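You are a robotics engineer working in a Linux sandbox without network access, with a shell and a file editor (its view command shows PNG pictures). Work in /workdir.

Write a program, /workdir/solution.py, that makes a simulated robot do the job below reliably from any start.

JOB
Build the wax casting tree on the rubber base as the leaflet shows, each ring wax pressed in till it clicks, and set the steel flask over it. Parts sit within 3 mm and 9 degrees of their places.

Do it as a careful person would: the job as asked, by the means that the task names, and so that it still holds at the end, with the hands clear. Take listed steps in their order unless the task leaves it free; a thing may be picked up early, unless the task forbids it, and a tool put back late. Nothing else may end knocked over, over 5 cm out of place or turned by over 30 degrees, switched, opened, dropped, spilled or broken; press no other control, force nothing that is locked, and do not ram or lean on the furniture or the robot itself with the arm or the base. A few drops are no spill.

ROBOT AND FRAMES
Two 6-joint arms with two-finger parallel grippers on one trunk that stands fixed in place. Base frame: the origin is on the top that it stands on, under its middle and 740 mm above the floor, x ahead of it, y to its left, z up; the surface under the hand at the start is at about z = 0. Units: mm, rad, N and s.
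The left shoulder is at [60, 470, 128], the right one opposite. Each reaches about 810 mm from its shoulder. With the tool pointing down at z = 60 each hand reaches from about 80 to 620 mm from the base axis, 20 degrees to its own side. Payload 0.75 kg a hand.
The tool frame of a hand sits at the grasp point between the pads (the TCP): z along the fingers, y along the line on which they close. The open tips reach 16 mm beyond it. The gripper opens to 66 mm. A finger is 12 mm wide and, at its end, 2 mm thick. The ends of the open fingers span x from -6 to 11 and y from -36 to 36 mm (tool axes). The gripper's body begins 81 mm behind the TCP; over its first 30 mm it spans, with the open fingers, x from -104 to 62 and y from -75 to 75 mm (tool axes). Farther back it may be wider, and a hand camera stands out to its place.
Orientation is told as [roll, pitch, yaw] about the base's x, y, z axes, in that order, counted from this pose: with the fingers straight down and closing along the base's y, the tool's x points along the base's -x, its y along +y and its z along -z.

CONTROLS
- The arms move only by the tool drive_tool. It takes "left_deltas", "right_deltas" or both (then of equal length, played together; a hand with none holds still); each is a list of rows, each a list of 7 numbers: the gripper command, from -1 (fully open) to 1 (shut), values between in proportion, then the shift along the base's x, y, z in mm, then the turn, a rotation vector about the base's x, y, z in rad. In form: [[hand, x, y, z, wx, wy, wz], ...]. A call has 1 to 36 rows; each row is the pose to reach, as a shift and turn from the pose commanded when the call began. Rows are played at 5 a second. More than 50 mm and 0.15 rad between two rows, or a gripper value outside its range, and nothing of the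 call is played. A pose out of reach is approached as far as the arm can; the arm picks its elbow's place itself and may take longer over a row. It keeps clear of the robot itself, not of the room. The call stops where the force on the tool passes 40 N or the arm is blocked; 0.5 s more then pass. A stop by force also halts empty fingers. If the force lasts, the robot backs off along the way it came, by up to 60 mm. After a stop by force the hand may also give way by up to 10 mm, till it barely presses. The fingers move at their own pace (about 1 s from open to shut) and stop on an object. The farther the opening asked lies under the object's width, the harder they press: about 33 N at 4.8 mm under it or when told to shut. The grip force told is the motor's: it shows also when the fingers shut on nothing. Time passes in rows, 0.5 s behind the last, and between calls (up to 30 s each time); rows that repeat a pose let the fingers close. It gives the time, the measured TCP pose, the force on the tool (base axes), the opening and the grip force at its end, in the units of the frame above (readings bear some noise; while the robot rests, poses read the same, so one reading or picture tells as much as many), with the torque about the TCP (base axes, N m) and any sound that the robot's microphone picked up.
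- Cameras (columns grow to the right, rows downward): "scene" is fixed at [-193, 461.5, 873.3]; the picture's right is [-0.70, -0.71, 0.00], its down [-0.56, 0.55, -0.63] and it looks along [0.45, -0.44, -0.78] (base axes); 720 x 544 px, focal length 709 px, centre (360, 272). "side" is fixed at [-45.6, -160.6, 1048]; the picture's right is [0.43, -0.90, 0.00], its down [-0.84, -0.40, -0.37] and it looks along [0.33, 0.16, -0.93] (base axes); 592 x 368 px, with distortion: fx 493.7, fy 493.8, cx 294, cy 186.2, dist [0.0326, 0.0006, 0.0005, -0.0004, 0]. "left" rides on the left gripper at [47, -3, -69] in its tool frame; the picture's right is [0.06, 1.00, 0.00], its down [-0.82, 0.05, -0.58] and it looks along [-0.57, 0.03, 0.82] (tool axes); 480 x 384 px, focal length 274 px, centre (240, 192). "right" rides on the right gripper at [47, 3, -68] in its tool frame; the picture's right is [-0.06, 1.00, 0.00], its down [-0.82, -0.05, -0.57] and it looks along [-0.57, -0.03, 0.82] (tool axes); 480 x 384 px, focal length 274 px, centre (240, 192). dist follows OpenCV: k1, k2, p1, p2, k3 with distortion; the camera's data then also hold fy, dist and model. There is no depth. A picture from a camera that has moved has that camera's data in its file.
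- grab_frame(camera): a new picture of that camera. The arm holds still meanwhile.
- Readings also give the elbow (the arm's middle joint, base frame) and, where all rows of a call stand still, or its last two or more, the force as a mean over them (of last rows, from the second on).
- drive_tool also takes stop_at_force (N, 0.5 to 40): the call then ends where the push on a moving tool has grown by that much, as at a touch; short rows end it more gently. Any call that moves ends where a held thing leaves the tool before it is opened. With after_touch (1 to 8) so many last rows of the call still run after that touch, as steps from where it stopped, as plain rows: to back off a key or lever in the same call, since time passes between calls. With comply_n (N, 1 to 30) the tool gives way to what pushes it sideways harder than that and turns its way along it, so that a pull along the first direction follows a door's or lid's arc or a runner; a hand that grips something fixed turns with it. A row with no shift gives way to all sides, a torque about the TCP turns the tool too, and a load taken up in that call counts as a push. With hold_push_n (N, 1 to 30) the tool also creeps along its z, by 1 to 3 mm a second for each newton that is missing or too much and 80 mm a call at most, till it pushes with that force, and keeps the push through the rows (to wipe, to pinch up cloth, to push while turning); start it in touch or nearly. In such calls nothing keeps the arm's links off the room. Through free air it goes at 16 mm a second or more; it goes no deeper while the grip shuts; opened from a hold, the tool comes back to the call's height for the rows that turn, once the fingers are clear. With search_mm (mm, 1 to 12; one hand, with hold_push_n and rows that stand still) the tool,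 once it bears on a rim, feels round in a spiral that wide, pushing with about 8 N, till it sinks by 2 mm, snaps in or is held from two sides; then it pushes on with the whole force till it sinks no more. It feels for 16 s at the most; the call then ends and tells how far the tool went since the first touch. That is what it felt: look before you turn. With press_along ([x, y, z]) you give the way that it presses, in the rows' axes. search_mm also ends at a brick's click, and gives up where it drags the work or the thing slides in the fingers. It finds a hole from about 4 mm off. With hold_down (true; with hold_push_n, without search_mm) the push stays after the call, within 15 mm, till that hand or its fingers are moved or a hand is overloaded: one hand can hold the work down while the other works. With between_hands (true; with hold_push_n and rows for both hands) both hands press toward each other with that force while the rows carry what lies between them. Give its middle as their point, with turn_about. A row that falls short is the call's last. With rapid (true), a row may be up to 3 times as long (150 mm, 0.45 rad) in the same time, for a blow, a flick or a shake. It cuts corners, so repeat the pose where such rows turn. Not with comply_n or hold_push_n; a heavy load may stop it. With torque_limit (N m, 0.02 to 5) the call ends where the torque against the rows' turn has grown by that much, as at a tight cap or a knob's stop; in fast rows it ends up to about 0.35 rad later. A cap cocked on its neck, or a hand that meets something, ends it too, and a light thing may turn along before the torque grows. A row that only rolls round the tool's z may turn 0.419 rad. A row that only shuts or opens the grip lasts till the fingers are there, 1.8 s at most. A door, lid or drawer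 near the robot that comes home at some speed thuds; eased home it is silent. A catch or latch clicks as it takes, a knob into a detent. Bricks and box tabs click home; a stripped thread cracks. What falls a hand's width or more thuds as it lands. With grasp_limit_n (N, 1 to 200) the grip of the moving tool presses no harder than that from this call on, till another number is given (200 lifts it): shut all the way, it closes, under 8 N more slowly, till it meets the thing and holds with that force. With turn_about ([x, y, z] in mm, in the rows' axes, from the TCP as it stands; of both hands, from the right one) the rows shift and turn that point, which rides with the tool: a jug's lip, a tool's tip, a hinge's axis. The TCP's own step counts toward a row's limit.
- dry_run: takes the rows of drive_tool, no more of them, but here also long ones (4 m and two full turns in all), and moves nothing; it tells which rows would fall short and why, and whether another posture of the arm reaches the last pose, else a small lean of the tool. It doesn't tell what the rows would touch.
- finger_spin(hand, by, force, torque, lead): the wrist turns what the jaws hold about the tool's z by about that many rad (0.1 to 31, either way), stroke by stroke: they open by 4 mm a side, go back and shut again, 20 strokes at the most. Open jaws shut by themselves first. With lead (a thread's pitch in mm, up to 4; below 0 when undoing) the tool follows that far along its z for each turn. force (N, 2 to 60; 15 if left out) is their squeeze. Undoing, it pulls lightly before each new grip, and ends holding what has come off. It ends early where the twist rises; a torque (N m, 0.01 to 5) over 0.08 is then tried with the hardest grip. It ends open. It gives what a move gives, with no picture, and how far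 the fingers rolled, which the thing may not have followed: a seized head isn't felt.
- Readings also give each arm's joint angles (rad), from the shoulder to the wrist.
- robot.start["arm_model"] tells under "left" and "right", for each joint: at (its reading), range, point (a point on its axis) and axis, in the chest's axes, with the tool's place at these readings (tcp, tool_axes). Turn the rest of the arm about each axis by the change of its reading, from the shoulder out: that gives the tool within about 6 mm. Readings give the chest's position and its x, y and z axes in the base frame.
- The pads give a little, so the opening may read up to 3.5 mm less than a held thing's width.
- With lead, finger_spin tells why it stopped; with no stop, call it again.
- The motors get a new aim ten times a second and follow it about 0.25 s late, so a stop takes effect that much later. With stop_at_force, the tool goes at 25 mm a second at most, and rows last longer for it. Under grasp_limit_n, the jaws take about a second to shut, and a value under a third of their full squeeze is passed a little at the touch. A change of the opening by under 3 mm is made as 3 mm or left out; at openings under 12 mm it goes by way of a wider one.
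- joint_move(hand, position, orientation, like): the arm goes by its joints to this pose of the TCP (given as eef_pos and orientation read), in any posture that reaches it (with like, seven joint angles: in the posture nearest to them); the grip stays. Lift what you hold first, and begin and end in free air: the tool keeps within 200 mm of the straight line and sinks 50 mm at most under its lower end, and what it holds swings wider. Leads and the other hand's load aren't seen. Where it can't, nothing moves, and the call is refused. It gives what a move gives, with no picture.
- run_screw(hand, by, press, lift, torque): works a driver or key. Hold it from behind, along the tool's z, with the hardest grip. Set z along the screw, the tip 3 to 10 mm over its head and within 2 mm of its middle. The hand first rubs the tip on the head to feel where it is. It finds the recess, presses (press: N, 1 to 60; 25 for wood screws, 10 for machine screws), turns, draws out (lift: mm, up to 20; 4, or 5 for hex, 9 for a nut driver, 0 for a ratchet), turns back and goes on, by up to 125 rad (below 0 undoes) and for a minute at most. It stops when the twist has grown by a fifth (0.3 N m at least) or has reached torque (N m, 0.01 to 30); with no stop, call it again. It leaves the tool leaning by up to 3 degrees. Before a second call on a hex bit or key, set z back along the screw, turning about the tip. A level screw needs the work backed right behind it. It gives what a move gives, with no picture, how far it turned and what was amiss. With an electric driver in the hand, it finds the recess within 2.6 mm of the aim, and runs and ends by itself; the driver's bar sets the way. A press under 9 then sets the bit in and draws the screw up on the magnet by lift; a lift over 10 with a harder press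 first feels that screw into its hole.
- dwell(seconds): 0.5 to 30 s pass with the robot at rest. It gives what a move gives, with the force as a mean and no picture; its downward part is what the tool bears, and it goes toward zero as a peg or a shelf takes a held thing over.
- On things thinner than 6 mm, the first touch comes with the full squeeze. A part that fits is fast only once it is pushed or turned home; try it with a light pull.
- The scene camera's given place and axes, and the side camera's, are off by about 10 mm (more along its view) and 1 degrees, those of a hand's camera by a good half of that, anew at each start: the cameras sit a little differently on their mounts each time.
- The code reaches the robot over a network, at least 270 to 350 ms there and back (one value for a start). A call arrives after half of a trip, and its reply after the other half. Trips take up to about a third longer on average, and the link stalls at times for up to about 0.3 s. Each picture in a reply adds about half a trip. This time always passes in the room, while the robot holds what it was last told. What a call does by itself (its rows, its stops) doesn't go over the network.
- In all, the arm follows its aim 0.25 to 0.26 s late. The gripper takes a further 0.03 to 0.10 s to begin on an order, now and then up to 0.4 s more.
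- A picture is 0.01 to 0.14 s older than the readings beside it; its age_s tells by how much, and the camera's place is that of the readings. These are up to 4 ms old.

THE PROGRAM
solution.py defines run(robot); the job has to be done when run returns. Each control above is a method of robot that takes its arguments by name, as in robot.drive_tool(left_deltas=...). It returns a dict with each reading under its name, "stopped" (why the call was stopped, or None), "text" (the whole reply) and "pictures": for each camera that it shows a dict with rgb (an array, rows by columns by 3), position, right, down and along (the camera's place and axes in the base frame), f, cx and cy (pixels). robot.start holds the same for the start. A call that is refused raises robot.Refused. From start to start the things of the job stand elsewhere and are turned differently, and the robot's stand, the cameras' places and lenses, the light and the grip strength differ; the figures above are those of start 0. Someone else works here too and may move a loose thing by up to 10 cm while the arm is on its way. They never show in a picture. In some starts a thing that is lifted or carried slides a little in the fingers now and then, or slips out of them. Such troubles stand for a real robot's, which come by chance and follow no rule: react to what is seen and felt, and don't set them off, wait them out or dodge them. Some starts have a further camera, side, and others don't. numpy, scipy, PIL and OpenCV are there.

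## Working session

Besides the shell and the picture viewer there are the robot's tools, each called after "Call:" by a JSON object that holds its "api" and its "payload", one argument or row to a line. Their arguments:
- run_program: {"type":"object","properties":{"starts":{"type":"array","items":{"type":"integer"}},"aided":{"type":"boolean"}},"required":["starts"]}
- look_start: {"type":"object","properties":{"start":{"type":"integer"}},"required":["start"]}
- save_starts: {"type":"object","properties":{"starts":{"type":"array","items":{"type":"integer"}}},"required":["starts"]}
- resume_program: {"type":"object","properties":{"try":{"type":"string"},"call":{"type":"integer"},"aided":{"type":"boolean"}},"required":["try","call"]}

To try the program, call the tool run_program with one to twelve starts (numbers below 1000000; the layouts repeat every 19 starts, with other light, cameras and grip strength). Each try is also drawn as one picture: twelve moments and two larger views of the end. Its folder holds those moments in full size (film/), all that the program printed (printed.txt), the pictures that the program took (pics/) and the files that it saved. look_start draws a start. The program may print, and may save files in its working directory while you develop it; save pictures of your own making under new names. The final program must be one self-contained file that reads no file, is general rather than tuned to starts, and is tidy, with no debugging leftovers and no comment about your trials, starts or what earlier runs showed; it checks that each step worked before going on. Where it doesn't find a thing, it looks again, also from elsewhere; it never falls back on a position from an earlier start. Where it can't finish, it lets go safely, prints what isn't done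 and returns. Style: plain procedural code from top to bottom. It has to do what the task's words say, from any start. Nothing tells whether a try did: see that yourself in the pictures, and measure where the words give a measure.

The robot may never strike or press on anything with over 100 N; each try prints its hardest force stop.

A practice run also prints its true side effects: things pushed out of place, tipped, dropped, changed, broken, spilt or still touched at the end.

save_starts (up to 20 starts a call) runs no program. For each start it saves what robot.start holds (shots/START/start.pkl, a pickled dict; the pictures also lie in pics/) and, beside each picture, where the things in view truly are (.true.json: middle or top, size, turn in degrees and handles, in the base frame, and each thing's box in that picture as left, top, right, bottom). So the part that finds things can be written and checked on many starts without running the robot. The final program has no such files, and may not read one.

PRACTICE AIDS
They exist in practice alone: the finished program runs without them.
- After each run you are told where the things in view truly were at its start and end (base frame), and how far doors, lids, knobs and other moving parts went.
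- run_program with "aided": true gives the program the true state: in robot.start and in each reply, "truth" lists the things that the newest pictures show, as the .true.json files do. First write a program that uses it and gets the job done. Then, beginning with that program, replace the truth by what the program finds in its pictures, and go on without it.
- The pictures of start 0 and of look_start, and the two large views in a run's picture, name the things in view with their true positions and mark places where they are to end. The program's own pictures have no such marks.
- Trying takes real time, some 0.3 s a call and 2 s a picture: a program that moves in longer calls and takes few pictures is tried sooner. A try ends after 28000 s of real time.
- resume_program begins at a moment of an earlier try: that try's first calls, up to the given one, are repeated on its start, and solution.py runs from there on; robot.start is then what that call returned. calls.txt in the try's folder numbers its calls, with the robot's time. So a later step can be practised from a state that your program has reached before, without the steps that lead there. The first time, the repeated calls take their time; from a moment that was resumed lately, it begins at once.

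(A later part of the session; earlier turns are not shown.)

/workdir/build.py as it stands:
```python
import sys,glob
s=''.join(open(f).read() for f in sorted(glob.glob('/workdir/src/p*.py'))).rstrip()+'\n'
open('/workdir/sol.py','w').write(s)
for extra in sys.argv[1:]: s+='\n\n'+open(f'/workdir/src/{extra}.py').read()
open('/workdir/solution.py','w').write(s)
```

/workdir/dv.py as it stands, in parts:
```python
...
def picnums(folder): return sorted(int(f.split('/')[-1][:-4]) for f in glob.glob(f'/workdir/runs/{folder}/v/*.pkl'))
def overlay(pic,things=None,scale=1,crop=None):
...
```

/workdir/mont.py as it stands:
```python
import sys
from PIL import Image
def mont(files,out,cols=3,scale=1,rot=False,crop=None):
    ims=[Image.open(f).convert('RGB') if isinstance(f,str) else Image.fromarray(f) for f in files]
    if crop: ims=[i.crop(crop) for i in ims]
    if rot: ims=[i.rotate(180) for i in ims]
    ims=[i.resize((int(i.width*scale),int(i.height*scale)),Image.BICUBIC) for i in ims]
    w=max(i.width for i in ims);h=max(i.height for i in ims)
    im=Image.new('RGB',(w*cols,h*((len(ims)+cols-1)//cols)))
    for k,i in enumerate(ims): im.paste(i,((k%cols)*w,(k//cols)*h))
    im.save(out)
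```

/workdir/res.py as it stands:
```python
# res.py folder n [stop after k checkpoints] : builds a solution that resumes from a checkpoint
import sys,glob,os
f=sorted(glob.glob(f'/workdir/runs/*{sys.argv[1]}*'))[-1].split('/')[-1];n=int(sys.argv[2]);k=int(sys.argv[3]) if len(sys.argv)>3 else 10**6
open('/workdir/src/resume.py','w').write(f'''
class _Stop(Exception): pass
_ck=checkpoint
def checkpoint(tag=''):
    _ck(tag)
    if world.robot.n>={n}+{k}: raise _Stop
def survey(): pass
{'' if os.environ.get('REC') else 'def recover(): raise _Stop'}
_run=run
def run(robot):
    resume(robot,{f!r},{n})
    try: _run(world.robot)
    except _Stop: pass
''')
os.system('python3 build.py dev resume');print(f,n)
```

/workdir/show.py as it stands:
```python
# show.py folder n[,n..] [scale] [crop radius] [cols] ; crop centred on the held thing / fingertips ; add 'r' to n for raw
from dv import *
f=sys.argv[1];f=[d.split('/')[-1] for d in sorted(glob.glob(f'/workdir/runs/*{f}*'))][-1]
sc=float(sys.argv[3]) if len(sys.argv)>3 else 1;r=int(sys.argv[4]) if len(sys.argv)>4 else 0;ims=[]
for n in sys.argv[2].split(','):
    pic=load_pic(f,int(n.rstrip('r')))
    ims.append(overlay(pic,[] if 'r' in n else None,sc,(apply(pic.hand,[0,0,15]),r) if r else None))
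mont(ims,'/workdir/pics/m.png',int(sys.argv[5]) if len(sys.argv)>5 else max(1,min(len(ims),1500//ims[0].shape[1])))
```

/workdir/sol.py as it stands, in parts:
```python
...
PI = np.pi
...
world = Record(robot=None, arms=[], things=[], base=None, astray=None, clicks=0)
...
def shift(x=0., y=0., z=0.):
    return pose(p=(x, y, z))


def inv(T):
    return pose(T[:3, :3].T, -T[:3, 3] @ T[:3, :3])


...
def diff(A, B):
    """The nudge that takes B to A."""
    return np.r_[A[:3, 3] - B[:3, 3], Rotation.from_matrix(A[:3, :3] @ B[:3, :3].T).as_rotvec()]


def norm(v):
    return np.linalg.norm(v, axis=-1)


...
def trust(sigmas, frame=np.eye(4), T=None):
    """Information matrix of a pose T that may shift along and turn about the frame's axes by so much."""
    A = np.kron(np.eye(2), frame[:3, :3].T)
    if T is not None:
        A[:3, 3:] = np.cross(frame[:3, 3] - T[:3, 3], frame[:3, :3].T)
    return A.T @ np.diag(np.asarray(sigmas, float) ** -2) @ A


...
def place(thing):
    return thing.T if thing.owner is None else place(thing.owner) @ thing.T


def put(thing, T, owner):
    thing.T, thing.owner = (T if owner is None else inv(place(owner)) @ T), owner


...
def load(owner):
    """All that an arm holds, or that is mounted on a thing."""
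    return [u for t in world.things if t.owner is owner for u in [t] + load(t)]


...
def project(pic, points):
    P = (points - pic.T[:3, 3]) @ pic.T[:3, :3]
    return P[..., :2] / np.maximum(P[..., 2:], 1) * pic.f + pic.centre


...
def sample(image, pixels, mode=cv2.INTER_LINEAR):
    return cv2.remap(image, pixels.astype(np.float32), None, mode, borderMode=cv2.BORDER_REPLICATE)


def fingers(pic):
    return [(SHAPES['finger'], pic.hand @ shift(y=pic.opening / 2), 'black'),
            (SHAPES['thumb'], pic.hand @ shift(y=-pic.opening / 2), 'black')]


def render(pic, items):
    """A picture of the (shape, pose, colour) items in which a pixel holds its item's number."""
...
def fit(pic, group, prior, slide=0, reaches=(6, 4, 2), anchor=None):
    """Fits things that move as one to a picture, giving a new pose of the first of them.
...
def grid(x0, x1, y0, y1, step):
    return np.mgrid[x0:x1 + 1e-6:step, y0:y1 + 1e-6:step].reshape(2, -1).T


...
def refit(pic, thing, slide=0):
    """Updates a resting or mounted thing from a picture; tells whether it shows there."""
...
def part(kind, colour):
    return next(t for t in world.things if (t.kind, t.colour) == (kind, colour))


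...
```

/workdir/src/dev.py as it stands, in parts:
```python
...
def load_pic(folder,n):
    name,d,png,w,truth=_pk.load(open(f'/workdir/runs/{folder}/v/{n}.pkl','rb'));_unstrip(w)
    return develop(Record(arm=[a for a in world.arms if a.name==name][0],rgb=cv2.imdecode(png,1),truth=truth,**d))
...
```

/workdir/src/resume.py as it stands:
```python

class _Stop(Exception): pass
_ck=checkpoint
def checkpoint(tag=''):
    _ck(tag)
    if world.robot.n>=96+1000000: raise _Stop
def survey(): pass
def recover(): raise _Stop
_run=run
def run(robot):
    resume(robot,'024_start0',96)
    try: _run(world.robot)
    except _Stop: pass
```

```bash
cd /workdir && grep -v "refit base\|refit rod\|held" runs/025_start0/log.txt | cut -c1-130 | awk '!/refit (runner|blue)/'; tail -12 runs/025_start0/log.txt | cut -c1-130
```

```text
#96 CHECKPOINT survey real 0s sim 0s
#96 CHECKPOINT mount real 0s sim 0s
#107 PECK runner [-0.44 -0.1  -7.82  0.14 -0.52 -0.13] [0.8 0.4 4.5]
#108 SLIDE runner [-1.02 -0.81 31.42  0.27  0.04 -0.03] [ 0.4 -2.8  3.8]
#109 SLIDE runner [-0.34 -1.1  11.6   0.29  0.09 -0.01] [-0.7 -1.8  4.4]
#110 SLIDE runner [ 0.27 -1.18  0.29  0.16  0.05  0.  ] [ 1.  -4.6 11.7]
#113 CHECKPOINT mount real 35s sim 186s
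#113 PLAN blue left 6 None [219.05  -3.53  47.89] 21.3 [ 0.  0. -1.]
#124 gripped blue 21.0 7.4 [ 0.32 -0.24 -0.23 -0.   -0.05 -0.16]
#126 CHECKPOINT picked real 53s sim 207s
#135 PECK blue [ 0.47  1.2  -6.24 -0.6  -0.04  0.04] [ 1.  -2.8  5.3]
#136 SLIDE blue [-1.34 -0.85 -1.42 -0.14  0.11  0.03] [-3.9 12.   0.3]
#139 CHECKPOINT mount real 78s sim 230s
#139 PLAN blue left 5 None [198.8   31.19  48.06] 7.4 [-0.  0. -1.]
#150 gripped blue 6.4 27.6 [ 0.58  0.49 -0.04 -0.03 -0.06 -0.01]
#152 CHECKPOINT picked real 95s sim 252s
#160 PECK blue [ 0.63 -0.09 -6.59 -0.27  0.66 -0.23] [-0.2 -0.3  4.7]
#161 SLIDE blue [-0.64 -0.6   0.82  0.   -0.09 -0.06] [-3.3 10.8 -0.8]
#164 CHECKPOINT mount real 122s sim 275s
#164 PLAN blue left 5 None [252.13  17.57  48.  ] 7.4 [-0.  0. -1.]
#173 gripped blue 6.6 16.4 [ 0.31 -1.24 -0.39  0.21  0.1  -0.12]
#175 CHECKPOINT picked real 139s sim 296s
#184 PECK blue [-1.17  0.92 -6.59 -0.56 -0.06  0.55] [ 0.8 -3.5  5.3]
#185 SLIDE blue [ 0.96 -0.83 -1.02  0.02  0.16  0.32] [-4.6 11.9 -1.1]
#188 CHECKPOINT mount real 166s sim 318s
#188 PLAN blue left 5 None [232.01  51.16  47.36] 21.3 [ 0.  0. -1.]
#198 gripped blue 21.0 7.1 [-0.12 -0.87 -0.31  0.01  0.11  0.03]
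#200 CHECKPOINT picked real 183s sim 337s
#209 PECK blue [-0.19 -1.63 -7.54 -0.18 -0.02 -0.04] [ 0.4 -2.6  5.4]
#210 SLIDE blue [ 0.99 -0.47 -0.07  0.13  0.17 -0.11] [ 1.8 -4.1 -4.1]
#213 CHECKPOINT mount real 210s sim 359s
#216 ASKEW? blue [-0.01  0.52  0.34  1.07  0.   -3.73] -2.2737781742998378
#216 ASKEW? blue [ 0.16 -1.37 -0.14  1.16  0.22 -0.22] 1.2357820028015887
#222 PRESS [-0.67 -0.67  0.36 -0.36 -0.09  0.11] [ 2.3 -5.9 13.6] None
#223 PRESS [-0.64 -0.81  0.36 -0.5  -0.17 -0.01] [-1.27  3.02 12.78] None
#224 PRESS [-0.74 -0.71  0.36 -0.5  -0.17 -0.01] [-0.95  3.66 14.61] None
#225 PRESS [-0.74 -0.71  0.26 -0.5  -0.17 -0.01] [-0.28  1.28 19.5 ] None
#226 PRESS [-0.97 -0.83  0.05 -0.58 -0.03 -0.  ] [ 0.84 -2.17 24.25] None
#227 PRESS [-0.71 -0.19 -0.74 -0.44  0.05  0.11] [-0.98  3.01 24.26] snap, snap
#230 ASKEW? blue [ 0.4   1.13  0.17  1.04 -0.16 -3.44] -0.8039893134151785
#230 CHECKPOINT press real 242s sim 385s
#233 ASKEW? blue [-1.66 -0.27 -0.05  1.13 -0.13 -3.35] -0.8212124240616062
#233 ASKEW? blue [ 0.91 -0.33  0.4  -0.45  0.05 -2.81] -0.2801859024190707
#237 PRESS [ 0.4  -0.09  0.95 -0.3  -0.11 -0.06] [-4.4 11.3  6.8] None
#238 PRESS [ 0.5  -0.18  0.85 -0.3  -0.11 -0.06] [-2.33  7.82 10.71] None
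#239 PRESS [ 0.29 -0.25  0.75 -0.23 -0.07  0.23] [-0.11  1.56 15.93] None
#240 PRESS [ 0.29 -0.35  0.74 -0.23 -0.07  0.23] [-2.42  7.6  16.95] None
#241 PRESS [ 0.19 -0.57  0.65 -0.34 -0.04  0.35] [-0.37  2.32 20.14] None
#242 PRESS [-0.31 -0.4   0.13 -0.36  0.32  0.06] [ 1.61 -3.15 24.01] snap
#243 PRESS [ 0.01  0.07 -0.35 -0.5   0.24  0.12] [ 3.85 -7.99 30.42] snap
#246 ASKEW? blue [-0.87  0.06  0.14  0.64 -0.21 -3.34] -1.2615587108892112
#246 CHECKPOINT press real 275s sim 412s
#246 PLAN spacer right 6 None [225.21  23.09  33.85] 17.8 [ 0.  0. -1.]
#250 refit spacer 0.00 153 [0. 0. 0. 0. 0. 0.] [0. 0. 0. 0.]
#250 SETBACK the red spacer does not show where it was
#241 PRESS [ 0.19 -0.57  0.65 -0.34 -0.04  0.35] [-0.37  2.32 20.14] None
#242 PRESS [-0.31 -0.4   0.13 -0.36  0.32  0.06] [ 1.61 -3.15 24.01] snap
#243 PRESS [ 0.01  0.07 -0.35 -0.5   0.24  0.12] [ 3.85 -7.99 30.42] snap
#246 refit base 0.99 419 [ 0.06 -0.38 -0.44 -0.01  0.01  0.  ] [-0.15 -0.01 -0.01  0.  ]
#246 refit runner 0.78 296 [-0.25 -0.13 -0.01  0.18  0.24  0.39] [ 0.1  -0.06  0.01  0.39]
#246 refit blue 0.95 147 [ 0.39  0.13 -0.15 -0.26 -0.87  0.58] [ 0.11  0.69 -0.24  0.58]
#246 refit blue 0.96 144 [ 0.33 -0.06 -0.27 -0.56 -0.51 -1.18] [ 0.06 -0.57 -0.24 -1.18]
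#246 ASKEW? blue [-0.87  0.06  0.14  0.64 -0.21 -3.34] -1.2615587108892112
#246 CHECKPOINT press real 275s sim 412s
#246 PLAN spacer right 6 None [225.21  23.09  33.85] 17.8 [ 0.  0. -1.]
#250 refit spacer 0.00 153 [0. 0. 0. 0. 0. 0.] [0. 0. 0. 0.]
#250 SETBACK the red spacer does not show where it was
```

```bash
cd /workdir && REC=1 python3 res.py 025 246 300
```

```text
025_start0 246
```

Call:
{"api": "resume_program", "payload": {
  "try": "025_start0",
  "call": 246,
  "aided": true
}}

```text
start 0: the program ran to its end; ended at 874 s after 250 calls; force stops 0; side effects: none; picture: runs/026_start0/film.png
truly, at the start (base frame, mm): rubber sprue base middle [222.0, 23.0, 11.0], turned -16.0 degrees; red sprue rod middle [360.0, 120.0, 42.0], turned -90.0 degrees; orange wax runner middle [100.0, 189.0, 6.0], turned 65.0 degrees; red wax spacer middle [405.0, -145.0, 17.0], turned 177.0 degrees; yellow wax runner middle [442.0, 409.0, 6.0], turned -158.0 degrees; steel casting flask middle [372.0, -364.0, 60.0], turned -162.0 degrees; blue ring wax middle [270.0, 310.0, 25.0], turned 0.0 degrees; blue ring wax middle [270.0, 270.0, 25.0], turned 0.0 degrees; blue ring wax middle [270.0, 230.0, 25.0], turned 0.0 degrees; blue ring wax middle [270.0, 190.0, 25.0], turned 0.0 degrees; green ring wax middle [247.0, -87.0, 4.0], turned 140.0 degrees; green ring wax middle [416.0, -50.0, 4.0], turned -109.0 degrees; green ring wax middle [116.0, -90.0, 4.0], turned 36.0 degrees; green ring wax middle [407.0, 3.0, 4.0], turned -64.0 degrees; purple ring wax middle [311.0, -221.0, 5.0], turned -68.0 degrees; casting leaflet middle [586.0, 73.0, 133.0], turned -84.0 degrees
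truly, at the end (base frame, mm): rubber sprue base middle [222.0, 22.0, 11.0], turned -15.0 degrees; red sprue rod middle [222.0, 23.0, 44.0], turned 75.0 degrees; orange wax runner middle [222.0, 23.0, 28.0], turned -14.0 degrees; red wax spacer middle [222.0, 24.0, 51.0], turned -164.0 degrees; yellow wax runner middle [282.0, 54.0, 17.0], turned 100.0 degrees; steel casting flask middle [372.0, -364.0, 60.0], turned -162.0 degrees; blue ring wax middle [228.0, 50.0, 43.0], turned -15.0 degrees; blue ring wax middle [248.0, 16.0, 43.0], turned -13.0 degrees; blue ring wax middle [195.0, 29.0, 43.0], turned 165.0 degrees; blue ring wax middle [215.0, -4.0, 43.0], turned -15.0 degrees; green ring wax middle [247.0, -87.0, 4.0], turned 140.0 degrees; green ring wax middle [416.0, -50.0, 4.0], turned -109.0 degrees; green ring wax middle [116.0, -90.0, 4.0], turned 36.0 degrees; green ring wax middle [407.0, 3.0, 4.0], turned -64.0 degrees; purple ring wax middle [311.0, -221.0, 5.0], turned -68.0 degrees
Setback: the red spacer does not show where it was.
Setback: the red spacer does not show where it was.
Setback: the red rod does not show where it was.
Setback: the left arm was stopped: stopped in row 8 (left hand): the held thing left the tool; the commanded pose is now the measured one.
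Setback: the red rod does not show where it was.
Setback: the red rod is nowhere to be seen.
Setback: the left arm was stopped: stopped in row 24 (left hand): the held thing left the tool; the commanded pose is now the measured one.
Setback: neither arm can bring the runner to its place.
Giving up: too many setbacks.
```

```bash
cd /workdir && grep -v "refit base 0.9\|refit base 1" runs/026_start0/log.txt | cut -c1-130 | sed -n 10,95p; grep "left the" runs/026_start0/replies.txt | cut -c1-150
```

```text
#246 PLAN spacer right 6 None [225.21  23.09  33.85] 17.8 [ 0.  0. -1.]
#250 refit spacer 0.00 153 [0. 0. 0. 0. 0. 0.] [0. 0. 0. 0.]
#250 SETBACK the red spacer does not show where it was
#256 FOUND spacer upright [379.69 -49.74   0.  ]
#256 PLAN spacer right 6 None [225.21  23.09  33.85] 17.8 [-0.  0. -1.]
#259 refit spacer 0.96 149 [ 0.57 -0.92 -0.24 -0.05  0.05  0.  ] [-0.24 -0.05  0.05  0.  ]
#261 refit spacer 0.96 186 [ 0.19 -0.07 -0.07  0.02 -0.02 -0.  ] [-0.31 -0.03  0.03  0.  ]
#263 refit spacer 0.90 215 [-0.23 -0.04  0.05  0.02 -0.05  0.  ] [-0.27 -0.01 -0.02  0.  ]
#265 gripped spacer 17.6 8.5 [ 0.82 -0.79 -2.12  0.27  0.15 -0.07]
#267 held spacer 0.95 226 [-0.81 -0.18 -0.    0.38 -0.54 -0.1 ]
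#267 CHECKPOINT picked real 47s sim 463s
#269 held spacer 0.90 228 [-0.53 -0.13 -0.03  0.24  0.07 -0.05]
#269 refit rod 0.82 98 [ 0.12  0.19  0.01  1.57 -1.45 -0.01] [ 0.    1.73 -0.79 -0.  ]
#271 held spacer 0.91 228 [-0.5  -0.18 -0.07  0.33  0.03 -0.08]
#271 refit rod 0.72 90 [ 0.   -0.14 -0.01  0.38  1.28 -1.11] [-0.01  2.1   0.47 -1.13]
#276 held spacer 0.87 211 [-0.35 -0.18 -0.22  0.39  0.01 -0.12]
#276 PECK spacer [-0.72 -0.32 -9.73  0.07  0.15  0.07] [1.5 6.1 3.8]
#277 SLIDE spacer [-0.4   0.35 17.96  0.26 -0.02  0.08] [0.5 1.1 4.2]
#278 SLIDE spacer [ 1.    0.67 -1.41  0.31 -0.32 -0.24] [1.4 3.4 7.5]
#281 refit spacer 0.52 140 [-1.86  1.09  0.31 -1.07 -1.39 -0.  ] [ 0.31 -1.07 -1.39 -0.  ]
#281 SETBACK the red spacer does not show where it was
#285 refit spacer 0.75 90 [-0.5   1.23  0.17 -0.49  0.03  0.  ] [ 0.17 -0.49  0.03  0.  ]
#285 CHECKPOINT mount real 82s sim 496s
#285 PLAN runner left 7 None [225.51  23.59  66.8 ] 16.5 [ 0.  0. -1.]
#289 refit runner 0.94 708 [-1.22 -1.14 -0.21  0.04  0.07 -0.01] [-0.21  0.04  0.07 -0.01]
#291 refit runner 0.91 786 [-0.16 -0.54 -0.21 -0.04  0.07 -0.  ] [-0.42  0.01  0.14 -0.  ]
#293 refit runner 0.93 761 [ 0.13 -0.11 -0.04 -0.03  0.13  0.  ] [-0.46 -0.03  0.27  0.  ]
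#295 gripped runner 16.2 33.0 [-0.32  0.26  0.15 -0.08 -0.06  0.01]
#297 held runner 0.94 800 [ 0.24  0.09  0.06 -0.3   0.22 -0.05]
#297 CHECKPOINT picked real 100s sim 518s
#299 held runner 0.93 808 [ 0.25  0.04  0.11 -0.35  0.28  0.03]
#299 refit rod 0.65 30 [ 0.1   0.08  0.01 -1.99  1.62  0.57] [-0.    0.11  2.08  0.52]
#299 SETBACK the red rod does not show where it was
#302 refit rod 0.00 0 [0. 0. 0. 0. 0. 0.] [-0.01  2.1   0.45 -0.02]
#304 refit rod 0.83 12 [-0.06  0.05  0.01 -1.29 -1.68 -0.42] [ 0.    0.81 -1.23 -0.41]
#306 refit rod 0.62 20 [ 0.09  0.15 -0.01 -3.46  1.5   0.39] [-0.01 -1.36  1.96  0.34]
#308 refit rod 1.00 25 [-0.    0.16  0.01 -3.85 -0.46 -0.32] [-0.   -1.75 -0.01 -0.34]
#310 refit base 0.00 0 [0. 0. 0. 0. 0. 0.] [-0.31  0.02  0.03 -0.  ]
#310 refit rod 0.00 0 [0. 0. 0. 0. 0. 0.] [-0.01  2.1   0.45 -0.02]
#312 refit rod 0.00 0 [0. 0. 0. 0. 0. 0.] [-0.01  2.1   0.45 -0.02]
#314 refit rod 0.00 0 [0. 0. 0. 0. 0. 0.] [-0.01  2.1   0.45 -0.01]
#316 refit rod 0.00 0 [0. 0. 0. 0. 0. 0.] [-0.01  2.1   0.45 -0.02]
#318 refit rod 0.88 21 [ 0.02  0.15  0.   -3.61  0.03 -0.16] [-0.01 -1.51  0.48 -0.2 ]
#320 refit rod 0.00 0 [0. 0. 0. 0. 0. 0.] [-0.01  2.1   0.45 -0.02]
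#322 refit rod 1.00 20 [-0.01  0.18 -0.02 -4.31 -0.63  0.19] [-0.03 -2.21 -0.18  0.17]
#324 refit rod 0.00 0 [0. 0. 0. 0. 0. 0.] [-0.01  2.1   0.45 -0.02]
#326 refit base 0.00 0 [0. 0. 0. 0. 0. 0.] [-0.01  0.03 -0.01  0.  ]
#326 refit rod 0.00 0 [0. 0. 0. 0. 0. 0.] [-0.01  2.1   0.45 -0.02]
#328 refit base 0.00 0 [0. 0. 0. 0. 0. 0.] [-0.01  0.03 -0.01  0.  ]
#328 refit rod 0.00 0 [0. 0. 0. 0. 0. 0.] [-0.01  2.1   0.45 -0.02]
#331 refit base 0.00 0 [0. 0. 0. 0. 0. 0.] [-0.01  0.03 -0.01  0.  ]
#331 refit rod 0.00 0 [0. 0. 0. 0. 0. 0.] [-0.01  2.1   0.45 -0.02]
#333 refit base 0.00 0 [0. 0. 0. 0. 0. 0.] [-0.01  0.03 -0.01  0.  ]
#333 refit rod 0.00 0 [0. 0. 0. 0. 0. 0.] [-0.01  2.1   0.45 -0.02]
#335 refit rod 0.96 26 [-0.01  0.15  0.02 -3.45 -0.7  -0.01] [ 0.01 -1.35 -0.25 -0.03]
#337 refit rod 0.00 0 [0. 0. 0. 0. 0. 0.] [-0.01  2.1   0.45 -0.02]
#339 refit rod 1.00 19 [-0.02  0.17  0.02 -3.8  -0.67  0.4 ] [ 0.01 -1.7  -0.21  0.38]
#341 refit rod 0.58 10 [-0.05  0.12  0.01 -2.79 -1.34 -0.11] [-0.   -0.69 -0.89 -0.11]
#343 refit rod 0.00 0 [0. 0. 0. 0. 0. 0.] [-0.01  2.1   0.45 -0.02]
#345 refit rod 0.00 0 [0. 0. 0. 0. 0. 0.] [-0.01  2.1   0.45 -0.01]
#347 refit base 0.00 0 [0. 0. 0. 0. 0. 0.] [-0.7  -0.06 -0.13 -0.  ]
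#347 refit rod 0.00 0 [0. 0. 0. 0. 0. 0.] [-0.01  2.1   0.45 -0.01]
#349 refit base 0.00 0 [0. 0. 0. 0. 0. 0.] [-0.7  -0.06 -0.13 -0.  ]
#349 refit rod 0.00 0 [0. 0. 0. 0. 0. 0.] [-0.01  2.1   0.45 -0.01]
#352 refit base 0.00 0 [0. 0. 0. 0. 0. 0.] [-0.7  -0.06 -0.13 -0.  ]
#352 refit rod 0.00 0 [0. 0. 0. 0. 0. 0.] [-0.01  2.1   0.45 -0.01]
#353 SETBACK the left arm was stopped: stopped in row 8 (left hand): the held thing left the tool; the commanded pose is now the m
#357 FOUND runner upright [392.42 272.7    0.  ]
#357 PLAN runner left 7 None [224.21  24.81  67.3 ] 16.5 [-0. -0. -1.]
#360 refit runner 0.99 670 [-0.61 -0.06 -0.18  0.13  0.05 -0.02] [-0.18  0.13  0.05 -0.02]
#362 refit runner 0.97 759 [-0.19  0.03  0.06  0.07  0.1   0.03] [-0.12  0.2   0.16  0.03]
#364 refit runner 0.96 761 [ 0.16  0.01  0.54  0.06 -0.03 -0.13] [ 0.42  0.26  0.12 -0.13]
#368 gripped runner 15.8 33.2 [-1.39  0.79 -0.82 -0.31 -0.03  0.11]
#370 held runner 0.96 798 [ 0.6  -0.01  0.61 -0.08  0.22 -0.23]
#370 CHECKPOINT picked real 263s sim 646s
#372 held runner 0.88 798 [ 0.63  0.01  0.61 -0.25  0.43 -0.15]
#372 refit rod 0.71 27 [ 0.04  0.1   0.01 -2.31  0.74  0.04] [-0.   -0.21  1.2  -0.  ]
#372 SETBACK the red rod does not show where it was
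#375 refit rod 1.00 1 [ 0.01  0.09  0.01 -2.17 -0.27  0.04] [-0.   -0.07  0.19  0.02]
#377 refit rod 0.00 16 [-0.    0.08  0.01 -2.1  -0.45  0.02] [ 0. -0.  0.  0.]
#379 refit rod 1.00 11 [ 0.01  0.16 -0.   -3.81 -0.12  0.25] [-0.01 -1.71  0.34  0.22]
#381 refit base 0.89 143 [ 0.86  0.88 -0.1  -0.02  0.04  0.  ] [-0.36  0.01  0.04  0.  ]
#381 refit rod 1.00 23 [-0.    0.17  0.01 -3.99 -0.48 -0.22] [-0.   -1.89 -0.03 -0.25]
#383 refit base 0.00 0 [0. 0. 0. 0. 0. 0.] [-0.36  0.01  0.04 -0.  ]
#383 refit rod 0.00 0 [0. 0. 0. 0. 0. 0.] [-0.01  2.1   0.45 -0.02]
#385 refit rod 0.00 0 [0. 0. 0. 0. 0. 0.] [-0.01  2.1   0.45 -0.02]
#353 t619.8 drive {'left_deltas': 8} [395.1, 242.4, 255.2] F[-1.3, 1.3, -0.3] o0.0 g23.5 {'stopped': 'stopped in row 8 (left hand): the held thing lef
#490 t860.3 drive {'left_deltas': 26} [256.7, 27.7, 137.0] F[-3.2, 5.8, -2.7] o0.0 g25.6 {'stopped': 'stopped in row 24 (left hand): the held thing le
```

```bash
cd /workdir && cat > t1.py <<'EOF'
from dv import *
f='026_start0'
for n in picnums(f):
    if n<297: continue
    pic=load_pic(f,n)
    for t in load(pic.arm):
        prior = trust([1.5, .4, 1., .04, .06, .04], pic.hand, place(t))/9
        r=fit(pic,[t],prior,0,(8,5,3,2))
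        print(n,f'{r.score:.2f} o{pic.opening}',diff(inv(pic.hand)@r.T,t.gripped)*DEG)
EOF
python3 t1.py | awk 'NR%2==1'; python3 show.py 026 281,299,372 3 90 3
```

```text
297 0.94 o16.2 [ 0.24  0.09  0.05 -0.3   0.21 -0.05]
302 0.94 o16.2 [ 0.17  0.04  0.2  -0.36  0.46  0.03]
306 0.92 o16.2 [ 0.2   0.    0.12 -0.34  0.43  0.06]
310 0.95 o16.2 [ 0.19  0.06  0.09 -0.3   0.04 -0.08]
314 0.94 o16.2 [ 0.27  0.01  0.04 -0.3   0.23  0.07]
318 0.96 o16.2 [ 0.16  0.02  0.09 -0.23  0.04 -0.05]
322 0.96 o16.2 [ 0.09  0.02  0.08 -0.27 -0.43 -0.03]
326 0.95 o16.2 [ 0.15  0.04  0.11 -0.21  0.11 -0.1 ]
352 0.92 o16.2 [ 0.1   0.04  0.13 -0.18  0.16 -0.08]
372 0.88 o15.8 [ 0.6   0.02  0.68 -0.29  0.34 -0.15]
377 0.91 o15.8 [ 0.52  0.02  0.72 -0.31  0.2  -0.21]
381 0.88 o15.8 [ 0.54  0.04  0.72 -0.13  0.22 -0.21]
385 0.94 o15.8 [ 0.57  0.03  0.62 -0.2   0.15 -0.19]
389 0.89 o15.8 [ 0.57  0.01  0.67 -0.15  0.08 -0.08]
393 0.97 o15.8 [ 0.47  0.02  0.71 -0.22 -0.01 -0.15]
397 0.94 o15.8 [ 0.48 -0.01  0.69 -0.23  0.08 -0.22]
401 0.97 o15.8 [ 0.44  0.03  0.76 -0.23 -0.01 -0.16]
427 0.92 o15.8 [ 0.45  0.04  0.69 -0.16  0.11 -0.13]
431 0.90 o15.8 [ 0.47  0.04  0.67 -0.26  0.17 -0.08]
435 0.94 o15.8 [ 0.44  0.02  0.7  -0.09  0.07 -0.1 ]
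439 0.94 o15.8 [ 0.44  0.01  0.68 -0.21  0.08 -0.13]
443 0.94 o15.8 [ 0.33  0.02  0.8  -0.1  -0.14 -0.13]
489 0.95 o16.2 [-0.02  0.04  0.12 -0.05 -0.17 -0.14]
```

View /workdir/pics/m.png

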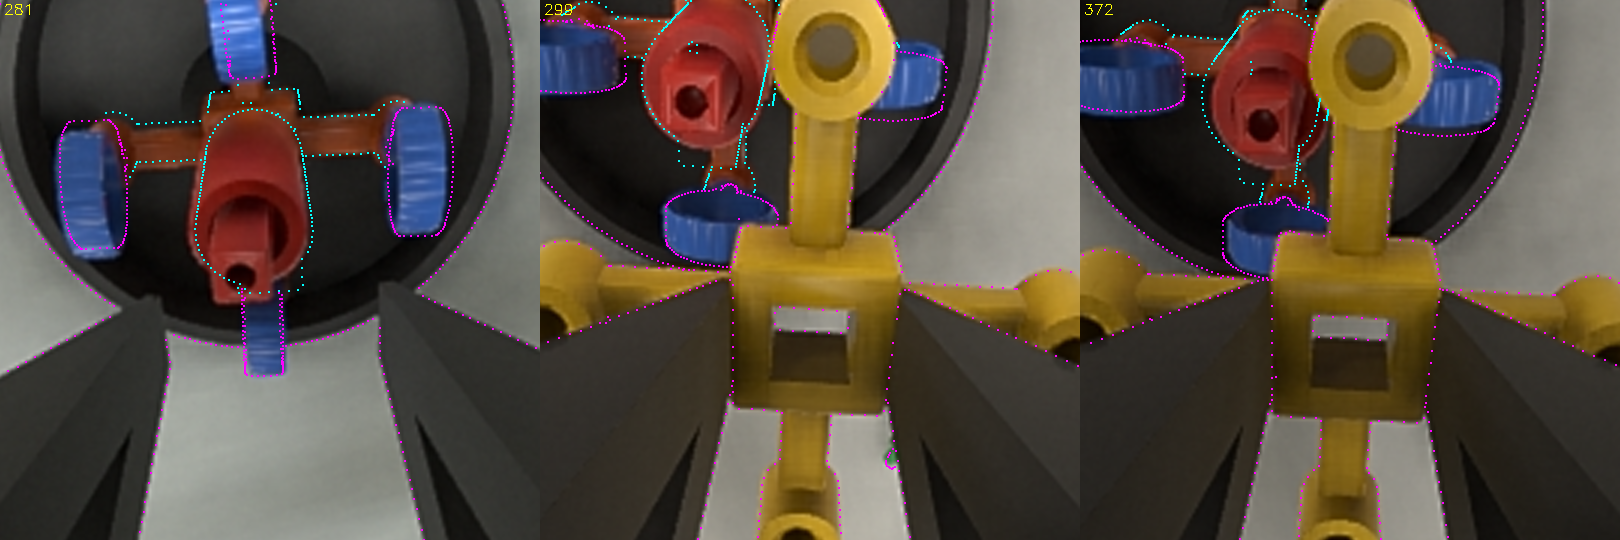

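```bash
cd /workdir; cat > t1.py <<'EOF'
from dv import *
def dark_patch(pic, poses, edge):
    clear = render(pic, fingers(pic) + [(t.shape, place(t), t.colour) for t in load(pic.arm)]) == 0
    clear = cv2.erode(clear.astype(np.uint8), np.ones((5, 5)))
    inner, outer = (project(pic, (edge * k) @ poses[:, :3, :3].swapaxes(1, 2) + poses[:, None, :3, 3]) for k in (.75, 1.25))
    shown = sample(clear, outer, cv2.INTER_NEAREST) * sample(clear, inner, cv2.INTER_NEAREST)
    a,b=sample(pic.luma,inner),sample(pic.luma,outer)
    return (np.tanh((b-a)/(a+b+10)*2)*shown).sum(1)/(shown.sum(1)+4),shown.mean(1)
a=np.arange(24)*PI/12;circle=np.c_[np.cos(a),np.sin(a),0*a]
ims=[]
for f,ns in (('024_start0',[83]),('025_start0',[98,100,113,216]),('026_start0',[269,271,281,285,299,372])):
  for n in ns:
    pic=load_pic(f,n);rod=part('rod','red');sp=part('spacer','red');refit(pic,world.base,25)
    rod.T=rod.seat;g=[rod]
    if sp.seat is not None: sp.owner=rod;sp.T=sp.seat=shift(z=28);g.append(sp)
    r=fit(pic,g,trust([.5,.5,.3,.05,.05,.03]),0,(12,9,6,4,2));put(rod,r.T,world.base)
    top=place(rod)@shift(z=76);sp_=grid(-4,4,-4,4,.1);poses=np.array([top@shift(*s) for s in sp_]);o=[]
    for R in (1.9,2.2,2.5):
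        m,s=dark_patch(pic,poses,circle*R);k=m.argmax();w=np.maximum(m-.9*m[k],0)*(norm(sp_-sp_[k])<1.5);o.append((R,f'{m[k]:.2f} {s[k]:.1f}',w@sp_/w.sum()))
    print(n,f'{r.score:.2f} {r.length:.0f}',diff(r.T,world.base.T@rod.seat)*DEG,*[f'{a} {b} {c}' for a,b,c in o])
    ims.append(overlay(pic,None,5,(top[:3,3],28)))
mont(ims,'pics/m.png',6)
EOF
python3 t1.py | grep -v refit
```

```text
83 1.00 140 [ 0.03 -0.01  0.01  0.26  0.6   0.12] 1.9 0.72 1.0 [ 0.14 -0.05] 2.2 0.71 1.0 [ 0.02 -0.03] 2.5 0.66 1.0 [-0.02 -0.03]
98 0.93 107 [-0.07 -0.07 -0.    0.19  0.61  0.03] 1.9 0.63 1.0 [-0.3   0.12] 2.2 0.67 1.0 [-0.26  0.09] 2.5 0.62 1.0 [-0.21  0.06]
100 0.98 111 [-0.09 -0.11 -0.    0.18  0.63  0.01] 1.9 0.63 1.0 [-0.18  0.02] 2.2 0.65 1.0 [-0.11  0.05] 2.5 0.59 1.0 [-0.05  0.08]
113 0.92 134 [ 0.02  0.21  0.01  1.8   0.19 -0.29] 1.9 0.73 1.0 [-0.05  0.06] 2.2 0.72 1.0 [0.04 0.05] 2.5 0.66 1.0 [0.08 0.04]
216 0.72 121 [ 0.04 -0.02  0.01  0.52  1.   -0.36] 1.9 0.67 1.0 [ 0.1  -2.33] 2.2 0.67 1.0 [ 0.14 -2.3 ] 2.5 0.58 1.0 [ 0.06 -2.32]
269 0.80 98 [-0.01  0.01  0.    1.7  -0.76 -0.02] 1.9 0.56 1.0 [-1.98  0.28] 2.2 0.59 1.0 [-2.08  0.32] 2.5 0.52 1.0 [-2.12  0.32]
271 0.64 91 [-0.   -0.05 -0.    2.1   0.28 -0.1 ] 1.9 0.65 1.0 [-0.71  0.18] 2.2 0.63 1.0 [-0.68  0.21] 2.5 0.54 1.0 [-0.65  0.2 ]
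281 0.75 175 [-0.    0.11  0.02 -1.46  0.15 -0.21] 1.9 0.69 1.0 [-0.04 -0.28] 2.2 0.69 1.0 [ 0.01 -0.29] 2.5 0.59 1.0 [ 0.03 -0.29]
285 0.83 105 [-0.04  0.07  0.01 -1.48 -0.65 -0.04] 1.9 0.56 1.0 [-0.12 -0.12] 2.2 0.50 1.0 [-0.08 -0.16] 2.5 0.40 1.0 [ 0.01 -0.23]
299 0.70 149 [ 0.08  0.12  0.01 -1.24 -0.02  0.02] 1.9 0.64 1.0 [-0.32 -0.86] 2.2 0.68 1.0 [-0.27 -0.85] 2.5 0.64 1.0 [-0.26 -0.84]
372 0.73 114 [-0.03  0.12  0.01 -1.11 -0.02  0.06] 1.9 0.66 1.0 [-0.37 -1.  ] 2.2 0.68 1.0 [-0.32 -0.98] 2.5 0.63 1.0 [-0.34 -0.98]
```

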